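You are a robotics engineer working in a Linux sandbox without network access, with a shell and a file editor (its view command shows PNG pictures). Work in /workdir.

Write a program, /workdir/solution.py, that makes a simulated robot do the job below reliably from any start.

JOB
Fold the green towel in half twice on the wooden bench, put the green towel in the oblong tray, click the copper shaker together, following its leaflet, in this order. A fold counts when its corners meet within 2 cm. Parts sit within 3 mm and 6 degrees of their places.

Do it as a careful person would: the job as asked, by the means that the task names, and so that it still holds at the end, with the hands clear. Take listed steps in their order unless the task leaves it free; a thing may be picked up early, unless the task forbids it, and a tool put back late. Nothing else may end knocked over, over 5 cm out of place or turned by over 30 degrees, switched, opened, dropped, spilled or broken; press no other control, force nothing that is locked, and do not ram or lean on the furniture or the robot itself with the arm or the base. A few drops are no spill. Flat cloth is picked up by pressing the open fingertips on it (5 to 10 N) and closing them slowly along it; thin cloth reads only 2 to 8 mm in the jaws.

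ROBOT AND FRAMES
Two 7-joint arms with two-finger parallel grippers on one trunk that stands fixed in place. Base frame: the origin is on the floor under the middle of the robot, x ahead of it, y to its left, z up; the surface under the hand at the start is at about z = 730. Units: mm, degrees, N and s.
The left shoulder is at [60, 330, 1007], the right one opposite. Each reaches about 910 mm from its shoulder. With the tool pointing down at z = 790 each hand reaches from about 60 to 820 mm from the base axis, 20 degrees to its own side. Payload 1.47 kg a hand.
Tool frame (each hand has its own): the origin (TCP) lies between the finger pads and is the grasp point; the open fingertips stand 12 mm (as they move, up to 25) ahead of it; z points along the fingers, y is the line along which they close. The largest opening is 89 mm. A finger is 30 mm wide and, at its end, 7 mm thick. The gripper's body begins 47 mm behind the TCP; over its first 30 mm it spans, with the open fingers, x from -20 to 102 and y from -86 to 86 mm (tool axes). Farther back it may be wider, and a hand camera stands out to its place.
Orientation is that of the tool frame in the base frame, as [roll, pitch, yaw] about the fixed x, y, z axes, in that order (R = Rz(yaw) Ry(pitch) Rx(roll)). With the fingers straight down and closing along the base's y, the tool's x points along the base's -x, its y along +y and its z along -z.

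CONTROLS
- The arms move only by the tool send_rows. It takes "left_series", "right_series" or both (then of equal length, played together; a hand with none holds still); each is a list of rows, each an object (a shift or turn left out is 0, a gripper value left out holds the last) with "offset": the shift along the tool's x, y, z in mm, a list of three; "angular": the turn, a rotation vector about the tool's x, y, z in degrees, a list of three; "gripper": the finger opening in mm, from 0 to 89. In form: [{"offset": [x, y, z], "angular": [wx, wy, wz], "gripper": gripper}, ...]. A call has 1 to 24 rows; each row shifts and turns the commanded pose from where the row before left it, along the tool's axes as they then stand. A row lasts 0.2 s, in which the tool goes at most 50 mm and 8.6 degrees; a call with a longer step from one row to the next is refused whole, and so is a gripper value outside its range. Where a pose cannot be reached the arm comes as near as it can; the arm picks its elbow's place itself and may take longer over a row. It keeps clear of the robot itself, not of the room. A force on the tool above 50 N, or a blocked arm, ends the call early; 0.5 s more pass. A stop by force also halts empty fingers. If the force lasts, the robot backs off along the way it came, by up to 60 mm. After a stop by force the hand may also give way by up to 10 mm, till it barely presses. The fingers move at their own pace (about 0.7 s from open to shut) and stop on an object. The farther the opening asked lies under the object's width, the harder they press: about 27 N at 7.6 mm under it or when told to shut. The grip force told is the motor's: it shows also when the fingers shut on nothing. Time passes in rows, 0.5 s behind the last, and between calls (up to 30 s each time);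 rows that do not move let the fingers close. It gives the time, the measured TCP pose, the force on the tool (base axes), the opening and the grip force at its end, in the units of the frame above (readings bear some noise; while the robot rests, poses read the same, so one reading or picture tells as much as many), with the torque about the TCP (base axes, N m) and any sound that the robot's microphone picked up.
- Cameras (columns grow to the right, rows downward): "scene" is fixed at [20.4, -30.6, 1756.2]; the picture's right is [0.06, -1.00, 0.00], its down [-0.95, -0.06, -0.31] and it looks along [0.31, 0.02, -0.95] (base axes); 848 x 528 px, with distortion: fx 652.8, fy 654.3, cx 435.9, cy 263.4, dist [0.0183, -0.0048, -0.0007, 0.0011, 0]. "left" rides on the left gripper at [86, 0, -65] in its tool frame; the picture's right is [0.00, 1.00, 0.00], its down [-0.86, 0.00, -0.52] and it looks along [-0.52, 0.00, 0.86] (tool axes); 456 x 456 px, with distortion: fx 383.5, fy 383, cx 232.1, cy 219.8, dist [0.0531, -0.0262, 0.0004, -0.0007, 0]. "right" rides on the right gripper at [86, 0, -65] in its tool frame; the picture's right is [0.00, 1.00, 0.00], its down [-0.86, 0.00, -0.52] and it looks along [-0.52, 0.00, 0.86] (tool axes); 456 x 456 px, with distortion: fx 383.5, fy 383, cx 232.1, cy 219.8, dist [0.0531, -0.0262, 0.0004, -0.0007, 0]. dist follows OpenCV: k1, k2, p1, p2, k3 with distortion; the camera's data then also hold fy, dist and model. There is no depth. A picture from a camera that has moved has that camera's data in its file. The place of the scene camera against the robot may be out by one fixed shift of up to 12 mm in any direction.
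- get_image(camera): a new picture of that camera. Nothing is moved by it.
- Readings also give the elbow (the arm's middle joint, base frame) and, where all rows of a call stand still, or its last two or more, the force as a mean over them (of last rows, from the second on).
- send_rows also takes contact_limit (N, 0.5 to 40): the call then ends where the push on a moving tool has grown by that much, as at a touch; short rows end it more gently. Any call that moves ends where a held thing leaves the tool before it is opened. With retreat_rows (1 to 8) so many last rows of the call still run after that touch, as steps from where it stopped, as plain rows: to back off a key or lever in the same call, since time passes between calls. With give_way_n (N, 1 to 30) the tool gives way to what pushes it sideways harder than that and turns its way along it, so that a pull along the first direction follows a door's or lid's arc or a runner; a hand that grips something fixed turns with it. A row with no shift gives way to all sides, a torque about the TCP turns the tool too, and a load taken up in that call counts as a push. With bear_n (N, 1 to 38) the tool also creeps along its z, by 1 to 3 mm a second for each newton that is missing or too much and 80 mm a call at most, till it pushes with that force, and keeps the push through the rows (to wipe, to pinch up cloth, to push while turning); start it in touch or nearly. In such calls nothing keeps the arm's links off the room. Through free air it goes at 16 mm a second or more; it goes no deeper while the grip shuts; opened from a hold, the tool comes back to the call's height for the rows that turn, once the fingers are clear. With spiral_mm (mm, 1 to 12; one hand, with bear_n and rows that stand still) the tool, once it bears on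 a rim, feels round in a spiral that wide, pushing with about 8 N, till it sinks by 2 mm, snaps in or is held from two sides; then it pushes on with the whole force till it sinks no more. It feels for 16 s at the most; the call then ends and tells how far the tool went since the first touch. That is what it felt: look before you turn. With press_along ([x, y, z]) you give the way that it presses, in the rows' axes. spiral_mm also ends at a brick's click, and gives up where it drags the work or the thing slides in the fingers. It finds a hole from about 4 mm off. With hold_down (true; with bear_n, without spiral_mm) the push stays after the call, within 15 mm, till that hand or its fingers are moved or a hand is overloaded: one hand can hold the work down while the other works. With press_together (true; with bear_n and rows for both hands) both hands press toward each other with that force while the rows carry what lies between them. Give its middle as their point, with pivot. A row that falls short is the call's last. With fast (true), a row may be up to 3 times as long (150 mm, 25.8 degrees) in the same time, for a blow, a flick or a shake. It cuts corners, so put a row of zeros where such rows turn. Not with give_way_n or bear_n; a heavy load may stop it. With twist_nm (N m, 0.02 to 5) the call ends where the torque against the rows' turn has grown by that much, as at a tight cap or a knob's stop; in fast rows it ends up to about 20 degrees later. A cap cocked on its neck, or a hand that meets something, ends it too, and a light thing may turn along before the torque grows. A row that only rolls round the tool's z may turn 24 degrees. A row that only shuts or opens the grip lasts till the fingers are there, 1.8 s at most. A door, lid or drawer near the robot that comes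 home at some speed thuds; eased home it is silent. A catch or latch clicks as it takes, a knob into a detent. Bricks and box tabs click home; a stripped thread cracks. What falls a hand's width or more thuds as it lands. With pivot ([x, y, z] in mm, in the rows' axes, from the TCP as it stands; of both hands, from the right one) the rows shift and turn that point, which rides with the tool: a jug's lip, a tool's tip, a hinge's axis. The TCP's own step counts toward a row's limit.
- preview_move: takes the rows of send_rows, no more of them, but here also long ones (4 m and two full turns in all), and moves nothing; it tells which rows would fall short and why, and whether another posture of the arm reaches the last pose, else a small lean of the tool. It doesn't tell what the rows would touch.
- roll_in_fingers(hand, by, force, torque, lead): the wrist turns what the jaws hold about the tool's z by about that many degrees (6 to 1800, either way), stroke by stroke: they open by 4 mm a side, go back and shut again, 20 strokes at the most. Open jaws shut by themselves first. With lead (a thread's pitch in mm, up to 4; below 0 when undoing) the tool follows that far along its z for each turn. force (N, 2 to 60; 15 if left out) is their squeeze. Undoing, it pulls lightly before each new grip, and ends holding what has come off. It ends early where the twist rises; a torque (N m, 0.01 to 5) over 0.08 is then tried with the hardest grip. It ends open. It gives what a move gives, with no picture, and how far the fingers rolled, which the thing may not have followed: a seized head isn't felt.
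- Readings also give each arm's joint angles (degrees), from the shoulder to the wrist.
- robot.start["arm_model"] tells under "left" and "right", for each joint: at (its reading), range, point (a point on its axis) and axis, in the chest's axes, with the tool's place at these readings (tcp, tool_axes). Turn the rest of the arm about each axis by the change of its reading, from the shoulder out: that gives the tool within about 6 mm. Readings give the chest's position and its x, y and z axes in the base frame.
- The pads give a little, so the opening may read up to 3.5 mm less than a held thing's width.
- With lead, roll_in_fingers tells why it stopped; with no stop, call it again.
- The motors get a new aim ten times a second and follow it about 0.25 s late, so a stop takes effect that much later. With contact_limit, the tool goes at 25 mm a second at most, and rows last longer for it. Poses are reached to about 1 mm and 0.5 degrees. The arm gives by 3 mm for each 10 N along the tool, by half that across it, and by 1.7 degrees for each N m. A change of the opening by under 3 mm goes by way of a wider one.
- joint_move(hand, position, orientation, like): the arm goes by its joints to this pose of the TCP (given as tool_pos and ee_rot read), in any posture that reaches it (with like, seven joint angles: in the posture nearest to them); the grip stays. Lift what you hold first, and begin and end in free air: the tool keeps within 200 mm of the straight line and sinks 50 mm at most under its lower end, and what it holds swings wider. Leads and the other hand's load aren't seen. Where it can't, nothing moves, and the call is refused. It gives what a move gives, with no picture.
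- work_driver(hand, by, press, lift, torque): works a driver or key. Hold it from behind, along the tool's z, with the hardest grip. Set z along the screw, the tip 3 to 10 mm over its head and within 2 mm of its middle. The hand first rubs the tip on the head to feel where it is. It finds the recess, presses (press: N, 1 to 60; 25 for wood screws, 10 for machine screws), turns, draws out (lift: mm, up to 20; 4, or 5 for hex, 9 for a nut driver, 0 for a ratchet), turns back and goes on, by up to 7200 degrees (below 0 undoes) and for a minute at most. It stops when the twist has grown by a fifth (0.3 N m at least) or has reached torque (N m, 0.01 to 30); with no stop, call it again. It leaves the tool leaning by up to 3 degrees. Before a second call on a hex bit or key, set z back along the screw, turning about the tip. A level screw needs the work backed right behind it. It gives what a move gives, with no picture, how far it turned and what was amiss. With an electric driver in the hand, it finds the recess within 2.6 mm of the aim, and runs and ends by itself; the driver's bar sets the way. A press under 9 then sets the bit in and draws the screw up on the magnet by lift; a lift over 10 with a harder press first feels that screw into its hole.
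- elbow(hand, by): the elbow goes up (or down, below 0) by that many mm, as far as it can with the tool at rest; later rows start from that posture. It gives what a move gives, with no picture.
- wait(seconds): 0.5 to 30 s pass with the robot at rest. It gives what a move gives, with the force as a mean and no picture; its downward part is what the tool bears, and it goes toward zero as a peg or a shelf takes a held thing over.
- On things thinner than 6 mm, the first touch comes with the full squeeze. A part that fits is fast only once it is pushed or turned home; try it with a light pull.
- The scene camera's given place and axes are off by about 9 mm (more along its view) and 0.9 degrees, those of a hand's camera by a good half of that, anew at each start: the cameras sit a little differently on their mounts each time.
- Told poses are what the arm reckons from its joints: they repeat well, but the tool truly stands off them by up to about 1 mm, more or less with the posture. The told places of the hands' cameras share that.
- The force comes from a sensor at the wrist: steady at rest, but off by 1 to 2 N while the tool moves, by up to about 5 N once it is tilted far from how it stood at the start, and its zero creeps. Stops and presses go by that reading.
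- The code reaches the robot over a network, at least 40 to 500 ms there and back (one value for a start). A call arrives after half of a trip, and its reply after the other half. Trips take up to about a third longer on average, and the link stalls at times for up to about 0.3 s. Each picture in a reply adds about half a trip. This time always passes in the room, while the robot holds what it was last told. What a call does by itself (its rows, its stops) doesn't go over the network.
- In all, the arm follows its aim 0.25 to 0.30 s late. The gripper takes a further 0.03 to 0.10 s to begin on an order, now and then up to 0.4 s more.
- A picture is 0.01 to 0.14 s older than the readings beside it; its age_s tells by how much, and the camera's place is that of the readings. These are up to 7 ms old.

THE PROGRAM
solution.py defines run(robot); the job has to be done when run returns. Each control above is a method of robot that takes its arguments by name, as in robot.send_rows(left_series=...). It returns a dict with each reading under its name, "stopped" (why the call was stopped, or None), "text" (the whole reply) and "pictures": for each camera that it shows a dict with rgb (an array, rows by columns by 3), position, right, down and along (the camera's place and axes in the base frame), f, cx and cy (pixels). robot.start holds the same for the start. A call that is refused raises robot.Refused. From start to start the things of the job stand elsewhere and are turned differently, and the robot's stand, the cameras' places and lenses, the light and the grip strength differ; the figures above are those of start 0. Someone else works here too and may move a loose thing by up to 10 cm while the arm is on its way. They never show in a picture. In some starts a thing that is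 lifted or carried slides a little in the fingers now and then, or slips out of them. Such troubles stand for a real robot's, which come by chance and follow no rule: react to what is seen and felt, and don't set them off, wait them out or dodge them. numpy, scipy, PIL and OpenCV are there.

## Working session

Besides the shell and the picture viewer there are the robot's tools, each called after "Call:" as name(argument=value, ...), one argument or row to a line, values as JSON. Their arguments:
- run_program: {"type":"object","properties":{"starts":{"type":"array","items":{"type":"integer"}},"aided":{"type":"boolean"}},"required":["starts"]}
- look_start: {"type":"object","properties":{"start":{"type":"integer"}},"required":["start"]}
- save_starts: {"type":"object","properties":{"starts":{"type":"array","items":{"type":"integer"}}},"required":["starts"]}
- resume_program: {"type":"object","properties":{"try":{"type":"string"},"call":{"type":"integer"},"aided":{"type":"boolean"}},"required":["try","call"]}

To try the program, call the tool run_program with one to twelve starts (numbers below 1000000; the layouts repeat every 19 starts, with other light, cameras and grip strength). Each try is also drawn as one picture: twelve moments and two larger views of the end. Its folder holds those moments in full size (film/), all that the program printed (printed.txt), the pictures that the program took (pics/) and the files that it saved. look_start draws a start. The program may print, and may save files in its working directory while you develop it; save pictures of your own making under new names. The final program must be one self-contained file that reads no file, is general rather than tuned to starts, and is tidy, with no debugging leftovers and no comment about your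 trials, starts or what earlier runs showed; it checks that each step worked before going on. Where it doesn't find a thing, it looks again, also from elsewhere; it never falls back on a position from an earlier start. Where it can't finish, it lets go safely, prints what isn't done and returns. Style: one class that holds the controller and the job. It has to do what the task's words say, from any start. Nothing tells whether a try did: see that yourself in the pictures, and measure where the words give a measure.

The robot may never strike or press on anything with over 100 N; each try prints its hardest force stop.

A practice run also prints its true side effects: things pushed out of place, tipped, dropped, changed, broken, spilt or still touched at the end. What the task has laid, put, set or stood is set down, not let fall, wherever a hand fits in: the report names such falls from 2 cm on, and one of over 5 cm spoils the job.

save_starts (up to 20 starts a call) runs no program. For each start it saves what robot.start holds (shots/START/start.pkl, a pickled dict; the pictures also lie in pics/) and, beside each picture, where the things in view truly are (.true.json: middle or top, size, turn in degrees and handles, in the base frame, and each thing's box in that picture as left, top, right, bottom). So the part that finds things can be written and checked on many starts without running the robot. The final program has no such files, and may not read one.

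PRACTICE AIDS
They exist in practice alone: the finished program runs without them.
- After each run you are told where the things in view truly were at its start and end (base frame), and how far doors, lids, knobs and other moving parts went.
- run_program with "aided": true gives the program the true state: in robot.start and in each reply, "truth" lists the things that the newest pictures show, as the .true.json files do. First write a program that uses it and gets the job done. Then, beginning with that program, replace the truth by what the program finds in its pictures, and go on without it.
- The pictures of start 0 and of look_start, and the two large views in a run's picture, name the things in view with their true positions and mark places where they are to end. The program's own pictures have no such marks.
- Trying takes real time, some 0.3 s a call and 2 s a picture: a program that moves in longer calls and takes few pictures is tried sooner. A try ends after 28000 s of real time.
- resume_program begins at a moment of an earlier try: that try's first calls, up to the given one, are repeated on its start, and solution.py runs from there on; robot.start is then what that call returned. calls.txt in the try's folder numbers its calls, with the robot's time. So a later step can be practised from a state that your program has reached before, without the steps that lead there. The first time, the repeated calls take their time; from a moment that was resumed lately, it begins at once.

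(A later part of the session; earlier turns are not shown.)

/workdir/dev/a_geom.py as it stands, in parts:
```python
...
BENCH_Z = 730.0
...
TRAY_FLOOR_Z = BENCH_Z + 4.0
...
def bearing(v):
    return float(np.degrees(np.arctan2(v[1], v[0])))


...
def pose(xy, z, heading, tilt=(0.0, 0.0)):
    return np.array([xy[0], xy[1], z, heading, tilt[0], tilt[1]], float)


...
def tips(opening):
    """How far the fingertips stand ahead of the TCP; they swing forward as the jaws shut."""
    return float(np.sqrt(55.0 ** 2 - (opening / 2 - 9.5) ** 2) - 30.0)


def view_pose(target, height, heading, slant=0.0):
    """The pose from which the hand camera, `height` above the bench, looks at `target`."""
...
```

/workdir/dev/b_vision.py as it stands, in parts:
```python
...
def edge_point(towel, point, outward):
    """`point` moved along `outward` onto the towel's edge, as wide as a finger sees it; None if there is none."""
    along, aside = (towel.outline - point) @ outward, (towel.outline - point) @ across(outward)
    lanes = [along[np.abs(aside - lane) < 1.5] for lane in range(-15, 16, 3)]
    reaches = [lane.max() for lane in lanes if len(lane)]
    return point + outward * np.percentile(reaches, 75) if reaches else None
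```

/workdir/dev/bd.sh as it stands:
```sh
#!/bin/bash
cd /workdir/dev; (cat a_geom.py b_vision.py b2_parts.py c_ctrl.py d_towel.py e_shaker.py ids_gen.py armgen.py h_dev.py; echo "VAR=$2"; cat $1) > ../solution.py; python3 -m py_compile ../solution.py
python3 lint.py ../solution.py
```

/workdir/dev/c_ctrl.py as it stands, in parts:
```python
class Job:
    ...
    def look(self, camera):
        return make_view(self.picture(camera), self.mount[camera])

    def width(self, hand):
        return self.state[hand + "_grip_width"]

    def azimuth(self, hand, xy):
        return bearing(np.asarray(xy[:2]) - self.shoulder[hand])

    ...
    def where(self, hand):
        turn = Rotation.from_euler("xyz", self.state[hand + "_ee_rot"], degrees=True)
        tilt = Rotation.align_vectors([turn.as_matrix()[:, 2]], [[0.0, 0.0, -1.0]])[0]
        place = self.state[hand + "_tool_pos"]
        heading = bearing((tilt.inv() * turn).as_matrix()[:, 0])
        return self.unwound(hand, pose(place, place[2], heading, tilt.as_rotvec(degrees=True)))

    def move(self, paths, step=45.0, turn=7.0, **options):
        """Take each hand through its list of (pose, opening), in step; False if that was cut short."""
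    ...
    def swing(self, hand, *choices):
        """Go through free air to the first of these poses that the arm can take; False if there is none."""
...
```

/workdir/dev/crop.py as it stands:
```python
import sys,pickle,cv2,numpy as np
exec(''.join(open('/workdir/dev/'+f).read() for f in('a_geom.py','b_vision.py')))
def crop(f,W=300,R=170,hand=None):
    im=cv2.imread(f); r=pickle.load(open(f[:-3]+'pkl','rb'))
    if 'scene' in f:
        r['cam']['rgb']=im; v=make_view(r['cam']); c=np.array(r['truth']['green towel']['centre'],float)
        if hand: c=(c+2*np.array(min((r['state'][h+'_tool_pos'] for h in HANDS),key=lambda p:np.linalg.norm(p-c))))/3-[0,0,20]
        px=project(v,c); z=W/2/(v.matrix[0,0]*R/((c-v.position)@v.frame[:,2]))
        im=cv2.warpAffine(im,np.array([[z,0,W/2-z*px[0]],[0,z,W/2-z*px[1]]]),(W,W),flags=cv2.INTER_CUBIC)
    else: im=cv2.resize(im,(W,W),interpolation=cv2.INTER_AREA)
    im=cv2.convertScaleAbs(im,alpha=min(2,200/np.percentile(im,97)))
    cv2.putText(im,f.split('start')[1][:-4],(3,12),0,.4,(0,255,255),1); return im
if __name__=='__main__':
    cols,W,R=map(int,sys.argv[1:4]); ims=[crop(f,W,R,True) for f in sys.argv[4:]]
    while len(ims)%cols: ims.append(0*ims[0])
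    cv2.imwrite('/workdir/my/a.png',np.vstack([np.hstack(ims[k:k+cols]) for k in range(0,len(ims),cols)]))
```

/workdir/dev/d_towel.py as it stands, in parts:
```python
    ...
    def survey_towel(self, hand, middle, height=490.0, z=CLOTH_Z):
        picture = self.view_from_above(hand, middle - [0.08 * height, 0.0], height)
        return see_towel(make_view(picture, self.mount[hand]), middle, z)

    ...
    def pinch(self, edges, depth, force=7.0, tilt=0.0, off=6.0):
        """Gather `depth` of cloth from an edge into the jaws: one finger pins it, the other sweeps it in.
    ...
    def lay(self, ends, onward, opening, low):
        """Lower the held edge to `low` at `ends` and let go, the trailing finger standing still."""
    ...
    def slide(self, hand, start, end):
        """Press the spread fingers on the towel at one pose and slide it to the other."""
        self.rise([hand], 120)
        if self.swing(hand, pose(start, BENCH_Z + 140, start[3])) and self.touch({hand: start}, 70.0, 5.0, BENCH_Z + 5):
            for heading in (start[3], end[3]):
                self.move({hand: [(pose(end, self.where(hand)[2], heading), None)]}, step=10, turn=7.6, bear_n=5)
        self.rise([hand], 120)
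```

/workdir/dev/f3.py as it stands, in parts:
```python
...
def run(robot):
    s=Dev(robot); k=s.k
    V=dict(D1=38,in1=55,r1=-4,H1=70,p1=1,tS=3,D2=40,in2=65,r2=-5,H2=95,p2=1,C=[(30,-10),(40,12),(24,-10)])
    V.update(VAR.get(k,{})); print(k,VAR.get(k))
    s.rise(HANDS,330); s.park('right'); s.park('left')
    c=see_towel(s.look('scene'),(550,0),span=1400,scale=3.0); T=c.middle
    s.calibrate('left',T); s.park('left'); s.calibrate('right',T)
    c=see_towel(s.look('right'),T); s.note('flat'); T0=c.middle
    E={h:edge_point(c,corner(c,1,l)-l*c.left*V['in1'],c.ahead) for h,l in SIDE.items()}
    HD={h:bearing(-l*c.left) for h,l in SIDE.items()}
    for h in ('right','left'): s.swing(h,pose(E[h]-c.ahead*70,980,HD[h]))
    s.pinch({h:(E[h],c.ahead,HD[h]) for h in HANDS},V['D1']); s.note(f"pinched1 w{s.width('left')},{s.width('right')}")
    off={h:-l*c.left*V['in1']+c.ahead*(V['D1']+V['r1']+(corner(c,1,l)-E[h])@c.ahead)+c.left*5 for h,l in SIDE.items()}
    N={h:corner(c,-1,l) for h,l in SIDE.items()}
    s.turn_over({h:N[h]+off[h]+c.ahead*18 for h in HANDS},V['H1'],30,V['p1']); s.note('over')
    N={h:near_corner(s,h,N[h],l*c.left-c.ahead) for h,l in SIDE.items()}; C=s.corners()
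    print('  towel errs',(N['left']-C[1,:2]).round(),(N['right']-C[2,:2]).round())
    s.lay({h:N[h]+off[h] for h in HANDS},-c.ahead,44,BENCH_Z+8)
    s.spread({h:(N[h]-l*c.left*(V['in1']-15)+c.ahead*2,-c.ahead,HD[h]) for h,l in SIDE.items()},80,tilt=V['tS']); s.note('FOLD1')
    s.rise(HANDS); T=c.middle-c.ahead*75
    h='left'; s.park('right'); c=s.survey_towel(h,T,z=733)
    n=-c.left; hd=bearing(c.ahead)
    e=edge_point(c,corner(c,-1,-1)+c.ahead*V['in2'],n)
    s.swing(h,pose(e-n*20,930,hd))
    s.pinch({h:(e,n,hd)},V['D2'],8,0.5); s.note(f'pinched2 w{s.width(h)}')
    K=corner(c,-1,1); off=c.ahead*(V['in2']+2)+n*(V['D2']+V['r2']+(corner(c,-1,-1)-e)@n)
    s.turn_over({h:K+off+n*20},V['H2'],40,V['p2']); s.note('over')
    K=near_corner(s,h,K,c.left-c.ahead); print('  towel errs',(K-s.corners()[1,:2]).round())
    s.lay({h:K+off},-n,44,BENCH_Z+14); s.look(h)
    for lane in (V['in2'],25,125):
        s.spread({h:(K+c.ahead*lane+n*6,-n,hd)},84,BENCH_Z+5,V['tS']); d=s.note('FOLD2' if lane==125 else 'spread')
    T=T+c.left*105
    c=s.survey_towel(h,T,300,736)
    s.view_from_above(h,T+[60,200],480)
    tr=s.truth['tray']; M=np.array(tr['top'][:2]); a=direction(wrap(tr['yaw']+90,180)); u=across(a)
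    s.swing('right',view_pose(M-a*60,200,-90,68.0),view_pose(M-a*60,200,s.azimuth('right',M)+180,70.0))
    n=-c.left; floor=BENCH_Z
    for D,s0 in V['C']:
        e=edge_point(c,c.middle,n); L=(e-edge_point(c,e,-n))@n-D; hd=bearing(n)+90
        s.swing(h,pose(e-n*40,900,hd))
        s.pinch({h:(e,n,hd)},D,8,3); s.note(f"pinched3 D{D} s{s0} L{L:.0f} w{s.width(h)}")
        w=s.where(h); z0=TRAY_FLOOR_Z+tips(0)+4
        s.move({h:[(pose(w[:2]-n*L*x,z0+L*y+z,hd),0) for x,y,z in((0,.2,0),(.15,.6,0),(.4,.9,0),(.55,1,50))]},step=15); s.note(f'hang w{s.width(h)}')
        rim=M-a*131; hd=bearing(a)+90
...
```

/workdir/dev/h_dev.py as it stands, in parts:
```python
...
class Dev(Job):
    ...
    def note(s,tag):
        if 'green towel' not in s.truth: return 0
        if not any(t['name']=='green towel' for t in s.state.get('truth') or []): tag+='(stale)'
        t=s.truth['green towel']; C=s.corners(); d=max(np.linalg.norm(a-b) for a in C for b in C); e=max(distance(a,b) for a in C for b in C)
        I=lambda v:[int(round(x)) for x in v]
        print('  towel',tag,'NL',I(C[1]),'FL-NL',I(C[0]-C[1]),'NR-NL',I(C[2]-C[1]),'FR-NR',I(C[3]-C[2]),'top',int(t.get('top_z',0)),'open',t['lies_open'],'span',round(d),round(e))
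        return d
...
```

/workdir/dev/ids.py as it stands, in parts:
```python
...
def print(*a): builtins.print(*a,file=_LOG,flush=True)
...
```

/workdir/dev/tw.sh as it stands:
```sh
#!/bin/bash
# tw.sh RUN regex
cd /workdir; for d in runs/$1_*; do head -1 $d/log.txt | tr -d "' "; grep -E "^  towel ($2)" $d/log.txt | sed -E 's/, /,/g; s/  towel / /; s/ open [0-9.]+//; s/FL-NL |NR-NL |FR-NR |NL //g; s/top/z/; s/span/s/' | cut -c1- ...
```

```bash
cd /workdir/dev; python3 - <<'E'
s=open('f3.py').read()
s=s[:s.index("    s.swing('right',view_pose(M-a*60")]
s=s.replace("r1=-4,","r1=dict(left=-10,right=-5),").replace("V['r1']+","V['r1'][h]+").replace("C=[(30,-10),(40,12),(24,-10)]","D3=36,lift=50,lane=0,F3=8,t3=3,low3=9").replace("(V['in2']+2)","(V['in2']-1)")
s+='''    turn=90+bearing(a)-bearing(c.ahead)
    G=M-u*290; out=s.azimuth(h,(G+c.middle)/2)
    s.slide(h,pose(c.middle,0,out-turn/2),pose(G,0,out+turn/2)); s.note('ROT')
    c=s.survey_towel(h,G,300,736); D=V['D3']; n=c.left
    e=edge_point(c,c.middle-c.ahead*V['lane'],n); W=(e-edge_point(c,e,-n))@n; L=W-D
    s.swing(h,pose(e-n*40,900,bearing(c.ahead)))
    s.pinch({h:(e,n,bearing(c.ahead))},D,V['F3'],V['t3']); s.note(f"pinched3 w{s.width(h)}"); s.look(h)
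    M2=M-a*V['lane']; end=M2+u*(L-W/2-3); w=s.where(h); z=BENCH_Z+tips(0)+V['lift']
    s.move({h:[(pose(w,z,bearing(a)),0),(pose(M2-u*75,z,bearing(a)),0)]},step=10); s.note(f'rim w{s.width(h)}'); s.look('scene')
    s.move({h:[(pose(end-u*30,z,bearing(a)),0)]},step=10)
    s.lay({h:end},u,44,TRAY_FLOOR_Z+V['low3']); s.note('TRAY')
    c=s.survey_towel(h,M,300,740); print('  towel tray',(s.truth['tray']['top'][:2]-M).round(),'off',((c.middle-M)@np.c_[a,u]).round(),c.size.round(),round(bearing(c.ahead)-bearing(a)))
'''
open('f5.py','w').write(s)
E
./bd.sh f5.py "{0:dict(D3=26),2:dict(D3=32,lift=38),4:dict(D3=40),5:dict(D3=46,lift=38),7:dict(D3=32,lane=25),9:dict(D3=40,lane=25,lift=60),14:dict(D3=46,F3=10,t3=1),16:dict(D3=36,F3=10,t3=0)}"; python3 mock.py 2 024 | tail -3
```

```text
mock calls 90
```

Call:
run_program(
  starts=[0,2,4,5,7,9,14,16],
  aided=true,
)

```text
start 0: the program ran to its end; ended at 193 s after 90 calls; force stops 0; side effects: none; picture: runs/027_start0/film.png
truly, at the start (base frame, mm): green towel middle [405.0, 29.0, 731.0], its own corners [[563.0, 244.0, 731.0], [262.0, 247.0, 731.0], [254.0, -176.0, 731.0], [554.0, -179.0, 732.0]], 100% lying open; wooden bench top [499.0, -251.0, 730.0], turned 90.0 degrees; tray top [375.0, 375.0, 734.0], turned -90.0 degrees; shaker boot middle [414.0, -257.0, 739.0], turned 8.0 degrees; shaker tin middle [443.0, -345.0, 774.0], turned -84.0 degrees; strainer middle [294.0, -267.0, 737.0], turned 77.0 degrees; shaker dome middle [514.0, -225.0, 751.0], turned 74.0 degrees; shaker cap middle [264.0, -369.0, 739.0], turned -141.0 degrees; brandy middle [562.0, -430.0, 739.0], turned -90.0 degrees; blue box left front ear middle [494.0, -504.0, 731.0], turned to -0.0 degrees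 (shut 90.0, open 0.0); blue box inner wall middle [378.0, -451.0, 731.0], turned to 0.0 degrees (shut 90.0, open 0.0); curacao middle [562.0, -535.0, 739.0], turned -90.0 degrees; blue box wall top middle [378.0, -478.0, 731.0], turned to -0.0 degrees (shut 90.0, open 0.0); blue box front wall middle [378.0, -505.0, 731.0], turned to -0.0 degrees (shut 90.0, open 0.0); blue box left side middle [494.0, -616.0, 731.0], turned to 0.0 degrees (shut 90.0, open 0.0); shaker leaflet middle [702.0, -170.0, 863.0], turned -90.0 degrees
truly, at the end (base frame, mm): green towel middle [362.0, 300.0, 747.0], its own corners [[376.0, 113.0, 741.0], [380.0, 116.0, 736.0], [275.0, 297.0, 739.0], [267.0, 296.0, 735.0]], 30% lying open; wooden bench top [499.0, -251.0, 730.0], turned 90.0 degrees; tray top [375.0, 378.0, 734.0], turned -90.0 degrees; shaker boot middle [414.0, -257.0, 739.0], turned 8.0 degrees; shaker tin middle [443.0, -345.0, 774.0], turned -84.0 degrees; strainer middle [294.0, -267.0, 737.0], turned 77.0 degrees; shaker dome middle [514.0, -225.0, 751.0], turned 74.0 degrees; shaker cap middle [264.0, -369.0, 739.0], turned -141.0 degrees; oblong tray middle [375.0, 378.0, 740.0], turned -90.0 degrees; green shot cup middle [440.0, 580.0, 758.0], turned 90.0 degrees; blue box right front ear middle [263.0, -504.0, 731.0], turned to -0.0 degrees (shut 90.0, open 0.0); blue box wall top middle [378.0, -478.0, 731.0], turned to -0.0 degrees (shut 90.0, open 0.0); blue box inner wall middle [378.0, -451.0, 731.0], turned to 0.0 degrees (shut 90.0, open 0.0); blue box front wall middle [378.0, -505.0, 731.0], turned to -0.0 degrees (shut 90.0, open 0.0); yellow shot cup middle [520.0, 580.0, 758.0], turned 90.0 degrees; blue shot cup middle [440.0, 655.0, 758.0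], turned 90.0 degrees
truly, parts that move: blue box left front ear turns from 90 (shut) to 0 (open) degrees: -0 at the start, -0 to -0 on the way, -0 at the end; blue box inner wall turns from 90 (shut) to 0 (open) degrees: 0 at the start, 0 to 0 on the way, 0 at the end; blue box wall top turns from 90 (shut) to 0 (open) degrees: -0 at the start, -0 to -0 on the way, -0 at the end; blue box front wall turns from 90 (shut) to 0 (open) degrees: -0 at the start, -0 to -0 on the way, -0 at the end; blue box left side turns from 90 (shut) to 0 (open) degrees: 0 at the start, 0 to 0 on the way, 0 at the end; blue box right front ear turns from 90 (shut) to 0 (open) degrees: -0 at the start, -0 to -0 on the way, -0 at the end; blue box right side turns from 90 (shut) to 0 (open) degrees: 0 at the start, 0 to 0 on the way, 0 at the end

start 2: the program ran to its end; ended at 186 s after 90 calls; force stops 0; side effects: none; picture: runs/027_start2/film.png
truly, at the start (base frame, mm): green towel middle [505.0, 29.0, 731.0], its own corners [[663.0, 244.0, 731.0], [362.0, 247.0, 731.0], [354.0, -176.0, 731.0], [654.0, -179.0, 732.0]], 100% lying open; wooden bench top [599.0, -251.0, 730.0], turned 90.0 degrees; shaker boot middle [463.0, -249.0, 739.0], turned -140.0 degrees; shaker tin middle [456.0, -364.0, 774.0], turned 99.0 degrees; strainer middle [349.0, -268.0, 737.0], turned 23.0 degrees; shaker dome middle [591.0, -318.0, 751.0], turned -44.0 degrees; shaker cap middle [616.0, -224.0, 739.0], turned 118.0 degrees; blue box inner wall middle [478.0, -451.0, 731.0], turned to 0.0 degrees (shut 90.0, open 0.0); blue box wall top middle [478.0, -478.0, 731.0], turned to -0.0 degrees (shut 90.0, open 0.0); blue box right front ear middle [363.0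, -504.0, 731.0], turned to -0.0 degrees (shut 90.0, open 0.0); blue box front wall middle [478.0, -505.0, 731.0], turned to -0.0 degrees (shut 90.0, open 0.0); blue box left front ear middle [594.0, -504.0, 731.0], turned to -0.0 degrees (shut 90.0, open 0.0); blue box right side middle [363.0, -616.0, 731.0], turned to 0.0 degrees (shut 90.0, open 0.0); brandy middle [662.0, -429.0, 739.0], turned -90.0 degrees; blue box middle [478.0, -616.0, 731.0], turned -180.0 degrees
truly, at the end (base frame, mm): green towel middle [479.0, 287.0, 746.0], its own corners [[472.0, 102.0, 741.0], [483.0, 107.0, 741.0], [402.0, 279.0, 737.0], [398.0, 274.0, 735.0]], 27% lying open; wooden bench top [599.0, -251.0, 730.0], turned 90.0 degrees; tray top [499.0, 364.0, 734.0], turned -93.0 degrees; shaker boot middle [463.0, -249.0, 739.0], turned -140.0 degrees; shaker tin middle [456.0, -364.0, 774.0], turned 99.0 degrees; strainer middle [349.0, -268.0, 737.0], turned 23.0 degrees; shaker dome middle [591.0, -318.0, 751.0], turned -44.0 degrees; shaker cap middle [616.0, -224.0, 739.0], turned 118.0 degrees; oblong tray middle [499.0, 364.0, 740.0], turned -93.0 degrees; ring handle middle [455.0, 580.0, 760.0], turned 90.0 degrees; green shot cup middle [540.0, 580.0, 758.0], turned 90.0 degrees; blue box right front ear middle [363.0, -504.0, 731.0], turned to -0.0 degrees (shut 90.0, open 0.0); yellow shot cup middle [620.0, 580.0, 758.0], turned 90.0 degrees; cover ring middle [455.0, 655.0, 736.0], turned 90.0 degrees; blue shot cup middle [540.0, 655.0, 758.0], turned 90.0 degrees; blue box right side middle [363.0, -616.0, 731.0], turned to 0.0 degrees (shut 90.0, open 0.0)
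truly, parts that move: blue box inner wall turns from 90 (shut) to 0 (open) degrees: 0 at the start, 0 to 0 on the way, 0 at the end; blue box wall top turns from 90 (shut) to 0 (open) degrees: -0 at the start, -0 to -0 on the way, -0 at the end; blue box right front ear turns from 90 (shut) to 0 (open) degrees: -0 at the start, -0 to -0 on the way, -0 at the end; blue box front wall turns from 90 (shut) to 0 (open) degrees: -0 at the start, -0 to -0 on the way, -0 at the end; blue box left front ear turns from 90 (shut) to 0 (open) degrees: -0 at the start, -0 to -0 on the way, -0 at the end; blue box right side turns from 90 (shut) to 0 (open) degrees: 0 at the start, 0 to 0 on the way, 0 at the end; blue box back wall turns from 90 (shut) to 0 (open) degrees: -0 at the start, -0 to -0 on the way, -0 at the end

start 4: the program ran to its end; ended at 190 s after 90 calls; force stops 0; side effects: none; picture: runs/027_start4/film.png
truly, at the start (base frame, mm): green towel middle [455.0, 29.0, 731.0], its own corners [[613.0, 244.0, 731.0], [312.0, 247.0, 731.0], [304.0, -176.0, 731.0], [604.0, -179.0, 732.0]], 100% lying open; wooden bench top [549.0, -251.0, 730.0], turned 90.0 degrees; shaker boot middle [462.0, -243.0, 739.0], turned 174.0 degrees; shaker tin middle [525.0, -385.0, 774.0], turned 73.0 degrees; strainer middle [342.0, -294.0, 737.0], turned 156.0 degrees; shaker dome middle [570.0, -266.0, 751.0], turned 119.0 degrees; shaker cap middle [361.0, -215.0, 739.0], turned -96.0 degrees; shaker leaflet middle [737.0, -161.0, 863.0], turned -89.0 degrees; blue box inner wall middle [428.0, -451.0, 731.0], turned to 0.0 degrees (shut 90.0, open 0.0); blue box wall top middle [428.0, -478.0, 731.0], turned to -0.0 degrees (shut 90.0,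 open 0.0); blue box front wall middle [428.0, -505.0, 731.0], turned to -0.0 degrees (shut 90.0, open 0.0); blue box left front ear middle [544.0, -504.0, 731.0], turned to -0.0 degrees (shut 90.0, open 0.0); brandy middle [612.0, -430.0, 739.0], turned -90.0 degrees; curacao middle [612.0, -535.0, 739.0], turned -90.0 degrees; blue box right front ear middle [313.0, -504.0, 731.0], turned to -0.0 degrees (shut 90.0, open 0.0); blue box middle [428.0, -616.0, 731.0], turned -180.0 degrees
truly, at the end (base frame, mm): green towel middle [431.0, 347.0, 739.0], its own corners [[320.0, 294.0, 735.0], [328.0, 290.0, 735.0], [326.0, 288.0, 743.0], [320.0, 287.0, 737.0]], 26% lying open; wooden bench top [549.0, -251.0, 730.0], turned 90.0 degrees; tray top [427.0, 360.0, 734.0], turned -93.0 degrees; shaker boot middle [462.0, -243.0, 739.0], turned 174.0 degrees; shaker tin middle [525.0, -385.0, 774.0], turned 73.0 degrees; strainer middle [342.0, -294.0, 737.0], turned 156.0 degrees; shaker dome middle [570.0, -266.0, 751.0], turned 119.0 degrees; shaker cap middle [361.0, -215.0, 739.0], turned -96.0 degrees; oblong tray middle [427.0, 360.0, 740.0], turned -93.0 degrees; ring handle middle [405.0, 580.0, 760.0], turned 90.0 degrees; green shot cup middle [490.0, 580.0, 758.0], turned 90.0 degrees; blue box right front ear middle [313.0, -504.0, 731.0], turned to -0.0 degrees (shut 90.0, open 0.0); blue box wall top middle [428.0, -478.0, 731.0], turned to -0.0 degrees (shut 90.0, open 0.0); yellow shot cup middle [570.0, 580.0, 758.0], turned 90.0 degrees; blue box inner wall middle [428.0, -451.0, 731.0], turned to 0.0 degrees (shut 90.0, open 0.0); blue box front wall middle [428.0, -505.0, 731.0], turned to -0.0 degrees (shut 90.0, open 0.0)
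truly, parts that move: blue box inner wall turns from 90 (shut) to 0 (open) degrees: 0 at the start, 0 to 0 on the way, 0 at the end; blue box wall top turns from 90 (shut) to 0 (open) degrees: -0 at the start, -0 to -0 on the way, -0 at the end; blue box front wall turns from 90 (shut) to 0 (open) degrees: -0 at the start, -0 to -0 on the way, -0 at the end; blue box left front ear turns from 90 (shut) to 0 (open) degrees: -0 at the start, -0 to -0 on the way, -0 at the end; blue box right front ear turns from 90 (shut) to 0 (open) degrees: -0 at the start, -0 to -0 on the way, -0 at the end; blue box left side turns from 90 (shut) to 0 (open) degrees: 0 at the start, 0 to 0 on the way, 0 at the end; blue box right side turns from 90 (shut) to 0 (open) degrees: 0 at the start, 0 to 0 on the way, 0 at the end; blue box right back ear turns from 90 (shut) to 0 (open) degrees: 0 at the start, 0 to 0 on the way, 0 at the end

start 5: the program ran to its end; ended at 203 s after 90 calls; force stops 0; side effects: none; picture: runs/027_start5/film.png
truly, at the start (base frame, mm): green towel middle [517.0, 37.0, 731.0], its own corners [[670.0, 255.0, 731.0], [370.0, 252.0, 731.0], [370.0, -171.0, 731.0], [670.0, -168.0, 732.0]], 100% lying open; wooden bench top [599.0, -251.0, 730.0], turned 90.0 degrees; tray top [504.0, 363.0, 734.0], turned -89.0 degrees; shaker boot middle [503.0, -258.0, 739.0], turned 57.0 degrees; shaker tin middle [540.0, -371.0, 774.0], turned 102.0 degrees; strainer middle [405.0, -259.0, 737.0], turned -152.0 degrees; shaker dome middle [603.0, -280.0, 751.0], turned 75.0 degrees; shaker cap middle [369.0, -358.0, 739.0], turned -136.0 degrees; blue box inner wall middle [478.0, -451.0, 731.0], turned to 0.0 degrees (shut 90.0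, open 0.0); blue box wall top middle [478.0, -478.0, 731.0], turned to -0.0 degrees (shut 90.0, open 0.0); blue box right front ear middle [363.0, -504.0, 731.0], turned to -0.0 degrees (shut 90.0, open 0.0); blue box front wall middle [478.0, -505.0, 731.0], turned to -0.0 degrees (shut 90.0, open 0.0); blue box left front ear middle [594.0, -504.0, 731.0], turned to -0.0 degrees (shut 90.0, open 0.0); blue box right side middle [363.0, -616.0, 731.0], turned to 0.0 degrees (shut 90.0, open 0.0); blue box middle [478.0, -616.0, 731.0], turned -180.0 degrees; brandy middle [662.0, -429.0, 739.0], turned -90.0 degrees
truly, at the end (base frame, mm): green towel middle [504.0, 352.0, 740.0], its own corners [[388.0, 297.0, 737.0], [391.0, 286.0, 735.0], [556.0, 277.0, 735.0], [400.0, 288.0, 737.0]], 28% lying open; wooden bench top [599.0, -251.0, 730.0], turned 90.0 degrees; tray top [504.0, 368.0, 734.0], turned -90.0 degrees; shaker boot middle [503.0, -258.0, 739.0], turned 57.0 degrees; shaker tin middle [540.0, -371.0, 774.0], turned 102.0 degrees; strainer middle [405.0, -259.0, 737.0], turned -152.0 degrees; shaker dome middle [603.0, -280.0, 751.0], turned 75.0 degrees; shaker cap middle [369.0, -358.0, 739.0], turned -136.0 degrees; oblong tray middle [504.0, 368.0, 740.0], turned -90.0 degrees; green shot cup middle [540.0, 580.0, 758.0], turned 90.0 degrees; yellow shot cup middle [620.0, 580.0, 758.0], turned 90.0 degrees; blue box right front ear middle [363.0, -504.0, 731.0], turned to -0.0 degrees (shut 90.0, open 0.0); blue shot cup middle [540.0, 655.0, 758.0], turned 90.0 degrees; blue box right side middle [363.0, -616.0, 731.0], turned to 0.0 degrees (shut 90.0, open 0.0); blue box wall top middle [478.0, -478.0, 731.0], turned to -0.0 degrees (shut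 90.0, open 0.0); blue box inner wall middle [478.0, -451.0, 731.0], turned to 0.0 degrees (shut 90.0, open 0.0)
truly, parts that move: blue box inner wall turns from 90 (shut) to 0 (open) degrees: 0 at the start, 0 to 0 on the way, 0 at the end; blue box wall top turns from 90 (shut) to 0 (open) degrees: -0 at the start, -0 to -0 on the way, -0 at the end; blue box right front ear turns from 90 (shut) to 0 (open) degrees: -0 at the start, -0 to -0 on the way, -0 at the end; blue box front wall turns from 90 (shut) to 0 (open) degrees: -0 at the start, -0 to -0 on the way, -0 at the end; blue box left front ear turns from 90 (shut) to 0 (open) degrees: -0 at the start, -0 to -0 on the way, -0 at the end; blue box right side turns from 90 (shut) to 0 (open) degrees: 0 at the start, 0 to 0 on the way, 0 at the end

start 7: the program ran to its end; ended at 199 s after 90 calls; force stops 0; side effects: none; picture: runs/027_start7/film.png
truly, at the start (base frame, mm): green towel middle [520.0, 128.0, 731.0], its own corners [[692.0, 332.0, 731.0], [393.0, 355.0, 731.0], [356.0, -66.0, 731.0], [654.0, -89.0, 732.0]], 100% lying open; wooden bench top [599.0, -151.0, 730.0], turned 90.0 degrees; shaker boot middle [495.0, -143.0, 739.0], turned -98.0 degrees; shaker tin middle [571.0, -295.0, 774.0], turned -179.0 degrees; strainer middle [394.0, -156.0, 737.0], turned -144.0 degrees; shaker dome middle [632.0, -202.0, 751.0], turned 68.0 degrees; shaker cap middle [486.0, -279.0, 739.0], turned -117.0 degrees; blue box inner wall middle [478.0, -351.0, 731.0], turned to 0.0 degrees (shut 90.0, open 0.0); blue box wall top middle [478.0, -378.0, 731.0], turned to -0.0 degrees (shut 90.0, open 0.0); blue box front wall middle [478.0, -405.0, 731.0], turned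 to -0.0 degrees (shut 90.0, open 0.0); blue box right front ear middle [363.0, -404.0, 731.0], turned to -0.0 degrees (shut 90.0, open 0.0); shaker leaflet middle [802.0, -70.0, 863.0], turned -90.0 degrees; blue box left front ear middle [594.0, -404.0, 731.0], turned to -0.0 degrees (shut 90.0, open 0.0); brandy middle [662.0, -329.0, 739.0], turned -90.0 degrees; oblong tray middle [474.0, 460.0, 740.0], turned -91.0 degrees; blue box middle [478.0, -516.0, 731.0], turned -180.0 degrees
truly, at the end (base frame, mm): green towel middle [466.0, 447.0, 740.0], its own corners [[345.0, 418.0, 736.0], [352.0, 411.0, 735.0], [350.0, 409.0, 742.0], [346.0, 410.0, 738.0]], 25% lying open; wooden bench top [599.0, -151.0, 730.0], turned 90.0 degrees; tray top [475.0, 466.0, 734.0], turned -92.0 degrees; shaker boot middle [495.0, -143.0, 739.0], turned -98.0 degrees; shaker tin middle [571.0, -295.0, 774.0], turned -179.0 degrees; strainer middle [394.0, -156.0, 737.0], turned -144.0 degrees; shaker dome middle [632.0, -202.0, 751.0], turned 68.0 degrees; shaker cap middle [486.0, -279.0, 739.0], turned -117.0 degrees; oblong tray middle [475.0, 466.0, 740.0], turned -92.0 degrees; ring handle middle [455.0, 680.0, 760.0], turned 90.0 degrees; green shot cup middle [540.0, 680.0, 758.0], turned 90.0 degrees; blue box right side middle [363.0, -516.0, 731.0], turned to 0.0 degrees (shut 90.0, open 0.0); blue box right front ear middle [363.0, -404.0, 731.0], turned to -0.0 degrees (shut 90.0, open 0.0); yellow shot cup middle [620.0, 680.0, 758.0], turned 90.0 degrees; cover ring middle [455.0, 755.0, 736.0], turned 90.0 degrees; blue shot cup middle [540.0, 755.0, 758.0], turned 90.0 degrees
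truly, parts that move: blue box inner wall turns from 90 (shut) to 0 (open) degrees: 0 at the start, 0 to 0 on the way, 0 at the end; blue box wall top turns from 90 (shut) to 0 (open) degrees: -0 at the start, -0 to -0 on the way, -0 at the end; blue box front wall turns from 90 (shut) to 0 (open) degrees: -0 at the start, -0 to -0 on the way, -0 at the end; blue box right front ear turns from 90 (shut) to 0 (open) degrees: -0 at the start, -0 to -0 on the way, -0 at the end; blue box left front ear turns from 90 (shut) to 0 (open) degrees: -0 at the start, -0 to -0 on the way, -0 at the end; blue box right side turns from 90 (shut) to 0 (open) degrees: 0 at the start, 0 to 0 on the way, 0 at the end; blue box right back ear turns from 90 (shut) to 0 (open) degrees: 0 at the start, 0 to 0 on the way, 0 at the end; blue box back wall turns from 90 (shut) to 0 (open) degrees: -0 at the start, -0 to -0 on the way, -0 at the end

start 9: the program ran to its end; ended at 175 s after 90 calls; force stops 0; side effects: none; picture: runs/027_start9/film.png
truly, at the start (base frame, mm): green towel middle [534.0, 84.0, 731.0], its own corners [[697.0, 295.0, 731.0], [397.0, 305.0, 731.0], [378.0, -117.0, 731.0], [678.0, -127.0, 732.0]], 100% lying open; wooden bench top [649.0, -201.0, 730.0], turned 90.0 degrees; tray top [559.0, 409.0, 734.0], turned -90.0 degrees; shaker boot middle [574.0, -214.0, 739.0], turned 88.0 degrees; shaker tin middle [545.0, -310.0, 774.0], turned -145.0 degrees; strainer middle [430.0, -239.0, 737.0], turned 93.0 degrees; shaker dome middle [692.0, -240.0, 751.0], turned 143.0 degrees; shaker cap middle [414.0, -318.0, 739.0], turned 138.0 degrees; blue box inner wall middle [528.0, -401.0, 731.0], turned to 0.0 degrees (shut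 90.0, open 0.0); blue box wall top middle [528.0, -428.0, 731.0], turned to -0.0 degrees (shut 90.0, open 0.0); blue box right front ear middle [413.0, -454.0, 731.0], turned to -0.0 degrees (shut 90.0, open 0.0); blue box front wall middle [528.0, -455.0, 731.0], turned to -0.0 degrees (shut 90.0, open 0.0); blue box left front ear middle [644.0, -454.0, 731.0], turned to -0.0 degrees (shut 90.0, open 0.0); brandy middle [712.0, -379.0, 739.0], turned -90.0 degrees; blue box right side middle [413.0, -566.0, 731.0], turned to 0.0 degrees (shut 90.0, open 0.0); blue box middle [528.0, -566.0, 731.0], turned -180.0 degrees
truly, at the end (base frame, mm): green towel middle [557.0, 395.0, 742.0], its own corners [[445.0, 351.0, 736.0], [450.0, 324.0, 736.0], [451.0, 347.0, 742.0], [447.0, 346.0, 738.0]], 26% lying open; wooden bench top [649.0, -201.0, 730.0], turned 90.0 degrees; tray top [560.0, 414.0, 734.0], turned -92.0 degrees; shaker boot middle [574.0, -214.0, 739.0], turned 88.0 degrees; shaker tin middle [545.0, -310.0, 774.0], turned -145.0 degrees; strainer middle [430.0, -239.0, 737.0], turned 93.0 degrees; shaker dome middle [692.0, -240.0, 751.0], turned 143.0 degrees; shaker cap middle [414.0, -318.0, 739.0], turned 138.0 degrees; oblong tray middle [560.0, 414.0, 740.0], turned -92.0 degrees; green shot cup middle [590.0, 630.0, 758.0], turned 90.0 degrees; yellow shot cup middle [670.0, 630.0, 758.0], turned 90.0 degrees; blue box right front ear middle [413.0, -454.0, 731.0], turned to -0.0 degrees (shut 90.0, open 0.0); blue shot cup middle [590.0, 705.0, 758.0], turned 90.0 degrees; cover ring middle [505.0, 705.0, 736.0], turned 90.0 degrees; blue box right side middle [413.0, -566.0, 731.0], turned to 0.0 degrees (shut 90.0, open 0.0); red shot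 cup middle [670.0, 705.0, 758.0], turned 90.0 degrees
truly, parts that move: blue box inner wall turns from 90 (shut) to 0 (open) degrees: 0 at the start, 0 to 0 on the way, 0 at the end; blue box wall top turns from 90 (shut) to 0 (open) degrees: -0 at the start, -0 to -0 on the way, -0 at the end; blue box right front ear turns from 90 (shut) to 0 (open) degrees: -0 at the start, -0 to -0 on the way, -0 at the end; blue box front wall turns from 90 (shut) to 0 (open) degrees: -0 at the start, -0 to -0 on the way, -0 at the end; blue box left front ear turns from 90 (shut) to 0 (open) degrees: -0 at the start, -0 to -0 on the way, -0 at the end; blue box right side turns from 90 (shut) to 0 (open) degrees: 0 at the start, 0 to 0 on the way, 0 at the end; blue box right back ear turns from 90 (shut) to 0 (open) degrees: 0 at the start, 0 to 0 on the way, 0 at the end; blue box back wall turns from 90 (shut) to 0 (open) degrees: -0 at the start, -0 to -0 on the way, -0 at the end

start 14: the program ran to its end; ended at 194 s after 89 calls; force stops 0; side effects: none; picture: runs/027_start14/film.png
truly, at the start (base frame, mm): green towel middle [457.0, 92.0, 731.0], its own corners [[616.0, 305.0, 731.0], [316.0, 311.0, 731.0], [305.0, -112.0, 731.0], [604.0, -117.0, 732.0]], 100% lying open; wooden bench top [549.0, -201.0, 730.0], turned 90.0 degrees; tray top [491.0, 415.0, 734.0], turned -89.0 degrees; shaker boot middle [418.0, -222.0, 739.0], turned -20.0 degrees; shaker tin middle [519.0, -294.0, 774.0], turned 166.0 degrees; strainer middle [425.0, -321.0, 737.0], turned 69.0 degrees; shaker dome middle [523.0, -195.0, 751.0], turned -98.0 degrees; shaker cap middle [303.0, -345.0, 739.0], turned -48.0 degrees; blue box inner wall middle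 [428.0, -401.0, 731.0], turned to 0.0 degrees (shut 90.0, open 0.0); blue box wall top middle [428.0, -428.0, 731.0], turned to -0.0 degrees (shut 90.0, open 0.0); blue box front wall middle [428.0, -455.0, 731.0], turned to -0.0 degrees (shut 90.0, open 0.0); blue box right front ear middle [313.0, -454.0, 731.0], turned to -0.0 degrees (shut 90.0, open 0.0); blue box left front ear middle [544.0, -454.0, 731.0], turned to -0.0 degrees (shut 90.0, open 0.0); brandy middle [612.0, -380.0, 739.0], turned -90.0 degrees
truly, at the end (base frame, mm): green towel middle [494.0, 410.0, 740.0], its own corners [[394.0, 350.0, 736.0], [396.0, 351.0, 735.0], [386.0, 349.0, 740.0], [373.0, 355.0, 738.0]], 26% lying open; tray top [492.0, 421.0, 734.0], turned -91.0 degrees; shaker boot middle [418.0, -222.0, 739.0], turned -20.0 degrees; shaker tin middle [519.0, -294.0, 774.0], turned 166.0 degrees; strainer middle [425.0, -321.0, 737.0], turned 69.0 degrees; shaker dome middle [523.0, -195.0, 751.0], turned -98.0 degrees; shaker cap middle [303.0, -345.0, 739.0], turned -48.0 degrees; oblong tray middle [492.0, 421.0, 740.0], turned -91.0 degrees; ring handle middle [405.0, 630.0, 760.0], turned 90.0 degrees; green shot cup middle [490.0, 630.0, 758.0], turned 90.0 degrees; blue box right front ear middle [313.0, -454.0, 731.0], turned to -0.0 degrees (shut 90.0, open 0.0); blue box right side middle [313.0, -566.0, 731.0], turned to 0.0 degrees (shut 90.0, open 0.0); blue shot cup middle [490.0, 705.0, 758.0], turned 90.0 degrees; blue box front wall middle [428.0, -455.0, 731.0], turned to -0.0 degrees (shut 90.0, open 0.0); blue box wall top middle [428.0, -428.0, 731.0], turned to -0.0 degrees (shut 90.0, open 0.0); cover ring middle [405.0, 705.0, 736.0], turned 90.0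 degrees
truly, parts that move: blue box inner wall turns from 90 (shut) to 0 (open) degrees: 0 at the start, 0 to 0 on the way, 0 at the end; blue box wall top turns from 90 (shut) to 0 (open) degrees: -0 at the start, -0 to -0 on the way, -0 at the end; blue box front wall turns from 90 (shut) to 0 (open) degrees: -0 at the start, -0 to -0 on the way, -0 at the end; blue box right front ear turns from 90 (shut) to 0 (open) degrees: -0 at the start, -0 to -0 on the way, -0 at the end; blue box left front ear turns from 90 (shut) to 0 (open) degrees: -0 at the start, -0 to -0 on the way, -0 at the end; blue box right side turns from 90 (shut) to 0 (open) degrees: 0 at the start, 0 to 0 on the way, 0 at the end; blue box left side turns from 90 (shut) to 0 (open) degrees: 0 at the start, 0 to 0 on the way, 0 at the end

start 16: the program ran to its end; ended at 204 s after 90 calls; force stops 0; side effects: none; picture: runs/027_start16/film.png
truly, at the start (base frame, mm): green towel middle [505.0, 129.0, 731.0], its own corners [[662.0, 344.0, 731.0], [362.0, 347.0, 731.0], [354.0, -76.0, 731.0], [654.0, -79.0, 732.0]], 100% lying open; wooden bench top [599.0, -151.0, 730.0], turned 90.0 degrees; shaker boot middle [472.0, -175.0, 739.0], turned 39.0 degrees; shaker tin middle [456.0, -278.0, 774.0], turned 164.0 degrees; strainer middle [360.0, -131.0, 737.0], turned -27.0 degrees; shaker dome middle [626.0, -163.0, 751.0], turned 150.0 degrees; shaker cap middle [634.0, -247.0, 739.0], turned -128.0 degrees; brandy middle [662.0, -329.0, 739.0], turned -90.0 degrees; blue box left front ear middle [594.0, -404.0, 731.0], turned to -0.0 degrees (shut 90.0, open 0.0); blue box inner wall middle [478.0, -351.0, 731.0], turned to 0.0 degrees (shut 90.0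, open 0.0); blue box wall top middle [478.0, -378.0, 731.0], turned to -0.0 degrees (shut 90.0, open 0.0); curacao middle [662.0, -434.0, 739.0], turned -90.0 degrees; blue box front wall middle [478.0, -405.0, 731.0], turned to -0.0 degrees (shut 90.0, open 0.0); shaker leaflet middle [799.0, -35.0, 863.0], turned -90.0 degrees; blue box left side middle [594.0, -516.0, 731.0], turned to 0.0 degrees (shut 90.0, open 0.0); blue box right front ear middle [363.0, -404.0, 731.0], turned to -0.0 degrees (shut 90.0, open 0.0)
truly, at the end (base frame, mm): green towel middle [556.0, 444.0, 739.0], its own corners [[452.0, 387.0, 735.0], [456.0, 370.0, 737.0], [451.0, 384.0, 742.0], [448.0, 382.0, 737.0]], 26% lying open; wooden bench top [599.0, -151.0, 730.0], turned 90.0 degrees; tray top [552.0, 461.0, 734.0], turned -93.0 degrees; shaker boot middle [472.0, -175.0, 739.0], turned 39.0 degrees; shaker tin middle [456.0, -278.0, 774.0], turned 164.0 degrees; strainer middle [360.0, -131.0, 737.0], turned -27.0 degrees; shaker dome middle [626.0, -163.0, 751.0], turned 150.0 degrees; shaker cap middle [634.0, -247.0, 739.0], turned -128.0 degrees; oblong tray middle [552.0, 461.0, 740.0], turned -93.0 degrees; yellow shot cup middle [620.0, 680.0, 758.0], turned 90.0 degrees; blue box right side middle [363.0, -516.0, 731.0], turned to 0.0 degrees (shut 90.0, open 0.0); blue box right front ear middle [363.0, -404.0, 731.0], turned to -0.0 degrees (shut 90.0, open 0.0); blue box right back ear middle [363.0, -626.0, 731.0], turned to 0.0 degrees (shut 90.0, open 0.0); red shot cup middle [620.0, 755.0, 758.0], turned 90.0 degrees; blue box middle [478.0, -516.0, 731.0], turned -180.0 degrees; blue box front wall middle [478.0, -405.0, 731.0], turned to -0.0 degrees (shut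 90.0, open 0.0)
truly, parts that move: blue box left front ear turns from 90 (shut) to 0 (open) degrees: -0 at the start, -0 to -0 on the way, -0 at the end; blue box inner wall turns from 90 (shut) to 0 (open) degrees: 0 at the start, 0 to 0 on the way, 0 at the end; blue box wall top turns from 90 (shut) to 0 (open) degrees: -0 at the start, -0 to -0 on the way, -0 at the end; blue box front wall turns from 90 (shut) to 0 (open) degrees: -0 at the start, -0 to -0 on the way, -0 at the end; blue box left side turns from 90 (shut) to 0 (open) degrees: 0 at the start, 0 to 0 on the way, 0 at the end; blue box right front ear turns from 90 (shut) to 0 (open) degrees: -0 at the start, -0 to -0 on the way, -0 at the end; blue box right side turns from 90 (shut) to 0 (open) degrees: 0 at the start, 0 to 0 on the way, 0 at the end; blue box right back ear turns from 90 (shut) to 0 (open) degrees: 0 at the start, 0 to 0 on the way, 0 at the end
```

```bash
cd /workdir/dev; ./tw.sh 027 'FOLD|pinched|ROT|rim|TRAY|tray'
```

```text
0{D3:26}
 pinched1 w2.8,2.8 [270,248,731] [284,-17,4] [-10,-423,0] [284,14,5] z 745 s 501 501
 FOLD1 [256,247,731] [-3,0,6] [-7,-421,0] [-1,6,6] z 746 s 421 421
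 pinched2 w6.8 [256,242,731] [-3,1,6] [7,-414,4] [9,13,28] z 765 s 415 415
 FOLD2 [258,243,731] [-4,1,2] [-10,-2,7] [0,5,-4] z 750 s 12 10
 ROT [275,22,731] [-2,-4,2] [2,-10,7] [-6,-1,-4] z 750 s 12 12
 pinched3 w6.8 [283,11,731] [-1,-4,2] [3,-10,7] [-5,-1,-5] z 750 s 13 11
 rim w2.0 [323,39,731] [0,-4,5] [-52,147,6] [-6,0,-4] z 788 s 162 162
 TRAY [380,116,736] [-4,-3,5] [-105,181,3] [-8,-1,-4] z 779 s 213 213
 tray [0. 3.] off [-30. -53.] [154. 243.] 0
14{D3:46,F3:10,t3:1}
 pinched1 w2.8,2.8 [323,312,731] [276,-15,10] [-13,-423,0] [285,8,11] z 747 s 500 500
 FOLD1 [306,308,731] [-3,0,6] [-10,-419,0] [1,3,3] z 746 s 419 419
 pinched2 w4.3 [306,304,731] [-4,-2,6] [11,-413,0] [3,2,5] z 752 s 413 413
 FOLD2 [308,299,731] [-4,-1,1] [-9,5,5] [7,15,-3] z 762 s 21 21
 ROT [400,63,731] [1,-3,1] [-4,-9,5] [-16,6,-4] z 762 s 21 21
 pinched3 w8.7 [403,65,731] [2,-4,1] [-5,-12,4] [-15,9,-2] z 767 s 22 22
 rim w4.7 [390,263,731] [1,-4,1] [-6,-9,4] [-15,7,-2] z 807 s 22 22
 TRAY [396,351,735] [-2,-1,1] [-10,-2,5] [-13,6,-2] z 773 s 24 23
 tray [0. 0.] off [ -0. -12.] [223. 165.] -4
16{D3:36,F3:10,t3:0}
 pinched1 w2.9,2.9 [369,348,731] [280,-12,10] [-10,-423,0] [285,14,6] z 746 s 503 503
 FOLD1 [348,347,731] [0,0,6] [-3,-421,0] [0,8,6] z 746 s 421 421
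 pinched2 w8.3 [348,343,731] [-1,0,6] [15,-412,9] [0,13,22] z 762 s 412 412
 FOLD2 [349,345,731] [-1,1,2] [-9,3,6] [-2,1,-5] z 754 s 12 12
 ROT [437,111,731] [-1,-1,2] [-4,-9,6] [-1,-2,-5] z 754 s 12 12
 pinched3 w7.2 [442,111,731] [-1,-1,2] [-3,-11,5] [-2,-1,-4] z 777 s 13 13
 rim w3.2 [446,278,731] [-1,6,1] [-1,0,5] [-3,-2,-2] z 799 s 9 9
 TRAY [456,370,737] [-4,17,-2] [-5,14,5] [-3,-2,-5] z 766 s 18 17
 tray [0. 1.] off [  1. -18.] [215. 183.] 5
2{D3:32,lift:38}
 pinched1 w3.2,3.6 [367,247,731] [277,-12,12] [-8,-423,0] [285,13,5] z 746 s 500 500
 FOLD1 [350,245,731] [-2,1,5] [-4,-421,0] [-1,8,7] z 746 s 422 422
 pinched2 w8.8 [350,242,731] [-2,1,5] [16,-414,4] [0,6,23] z 762 s 415 415
 FOLD2 [354,243,731] [-3,1,1] [-10,-2,5] [-2,3,-3] z 754 s 12 12
 ROT [382,14,731] [-1,-2,1] [2,-9,5] [-3,-2,-3] z 753 s 11 11
 pinched3 w4.8 [383,10,731] [-1,-3,2] [2,-10,5] [-3,-1,-3] z 754 s 11 11
 rim w2.0 [433,38,731] [0,-3,4] [-42,130,7] [-3,-2,-1] z 779 s 140 139
 TRAY [483,107,741] [-11,-5,0] [-81,172,-4] [-4,-5,-2] z 778 s 190 190
 tray [0. 0.] off [-26. -51.] [146. 218.] 3
4{D3:40}
 pinched1 w4.0,4.4 [316,246,731] [278,-12,12] [-7,-423,0] [283,16,11] z 747 s 500 500
 FOLD1 [302,245,731] [-2,4,6] [-4,-420,0] [-3,9,7] z 750 s 424 424
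 pinched2 w7.2 [302,244,731] [-2,4,6] [14,-414,8] [-1,12,25] z 767 s 418 418
 FOLD2 [304,245,731] [-2,4,2] [-11,-3,8] [-1,5,-8] z 749 s 14 12
 ROT [309,13,731] [-4,-2,2] [2,-11,7] [-5,-1,-7] z 748 s 13 12
 pinched3 w4.8 [308,17,731] [-5,-2,2] [2,-13,7] [-6,-1,-7] z 763 s 15 15
 rim w4.8 [315,202,731] [-4,-2,2] [2,-13,5] [-6,-1,-3] z 804 s 15 15
 TRAY [328,290,735] [-8,4,0] [-2,-2,8] [-6,-1,-6] z 765 s 12 9
 tray [0. 0.] off [ -1. -16.] [217. 171.] -1
5{D3:46,lift:38}
 pinched1 w2.4,2.7 [378,253,731] [278,-8,10] [-3,-423,0] [282,19,5] z 746 s 501 501
 FOLD1 [358,252,731] [1,1,7] [4,-421,0] [0,8,5] z 746 s 422 422
 pinched2 w9.9 [358,248,731] [1,2,7] [17,-414,1] [12,6,26] z 758 s 416 416
 FOLD2 [353,265,731] [0,1,1] [5,-176,0] [-13,164,3] z 757 s 177 177
 ROT [378,30,731] [-1,0,1] [173,-18,0] [-162,9,3] z 757 s 175 175
 pinched3 w4.1 [381,28,731] [-2,0,2] [173,-21,0] [-163,12,2] z 765 s 176 176
 rim w3.7 [385,193,731] [-2,5,1] [173,-10,0] [-162,5,2] z 795 s 176 176
 TRAY [391,286,735] [-3,11,2] [165,-9,0] [-156,11,2] z 765 s 169 169
 tray [0. 0.] off [  8. -32.] [242. 212.] 7
7{D3:32,lane:25}
 pinched1 w3.6,4.8 [398,355,731] [277,-32,11] [-37,-421,0] [285,-6,9] z 746 s 500 500
 FOLD1 [381,355,731] [-4,1,5] [-33,-420,0] [0,6,6] z 748 s 422 422
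 pinched2 w8.8 [379,352,731] [-3,0,5] [-14,-413,5] [6,15,28] z 764 s 413 413
 FOLD2 [382,352,731] [-4,1,1] [-12,-6,7] [1,5,-5] z 751 s 15 13
 ROT [359,120,731] [-1,-5,1] [7,-13,7] [-5,1,-5] z 751 s 16 15
 pinched3 w5.6 [353,127,731] [-1,-4,1] [6,-14,6] [-5,2,-4] z 765 s 16 15
 rim w3.2 [342,315,731] [-3,-2,1] [2,-12,5] [-5,0,-3] z 808 s 13 12
 TRAY [352,411,735] [-7,7,1] [-2,-2,7] [-4,1,-4] z 779 s 12 10
 tray [0. 0.] off [ -9. -22.] [216. 163.] -13
9{D3:40,lane:25,lift:60}
 pinched1 w3.6,4.3 [403,306,731] [276,-19,11] [-20,-423,0] [283,7,9] z 747 s 501 501
 FOLD1 [380,305,731] [-2,0,7] [-12,-421,0] [1,7,6] z 746 s 421 421
 pinched2 w7.6 [379,302,731] [-2,-1,7] [3,-414,5] [8,13,27] z 763 s 414 414
 FOLD2 [380,300,731] [-2,-1,1] [-11,-7,6] [2,4,-4] z 758 s 14 13
 ROT [447,65,731] [0,-2,1] [7,-11,6] [-4,2,-4] z 758 s 14 13
 pinched3 w6.9 [448,68,731] [0,-4,1] [6,-14,6] [-4,2,-4] z 762 s 16 15
 rim w3.2 [443,244,731] [-1,12,2] [6,5,5] [-5,1,-2] z 814 s 12 12
 TRAY [450,324,736] [-5,27,0] [1,23,6] [-4,-1,-4] z 773 s 27 27
 tray [0. 0.] off [ -0. -20.] [215. 196.] 1
```

```bash
cd /workdir/dev; ls ../runs/027_start4/p0*.png | tail -6; F=""; for k in 4 7 14 16 9; do for n in 4 3 1; do :; done; done; python3 crop.py 5 280 170 $(for n in 3 2 1; do for k in 4 7 14 16 9; do ls ../runs/027_start$k/p0*.png | tail -$n | head -1; done; done)
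```

```text
../runs/027_start4/p014_left.png
../runs/027_start4/p015_left.png
../runs/027_start4/p016_left.png
../runs/027_start4/p017_left.png
../runs/027_start4/p018_scene.png
../runs/027_start4/p019_left.png
```

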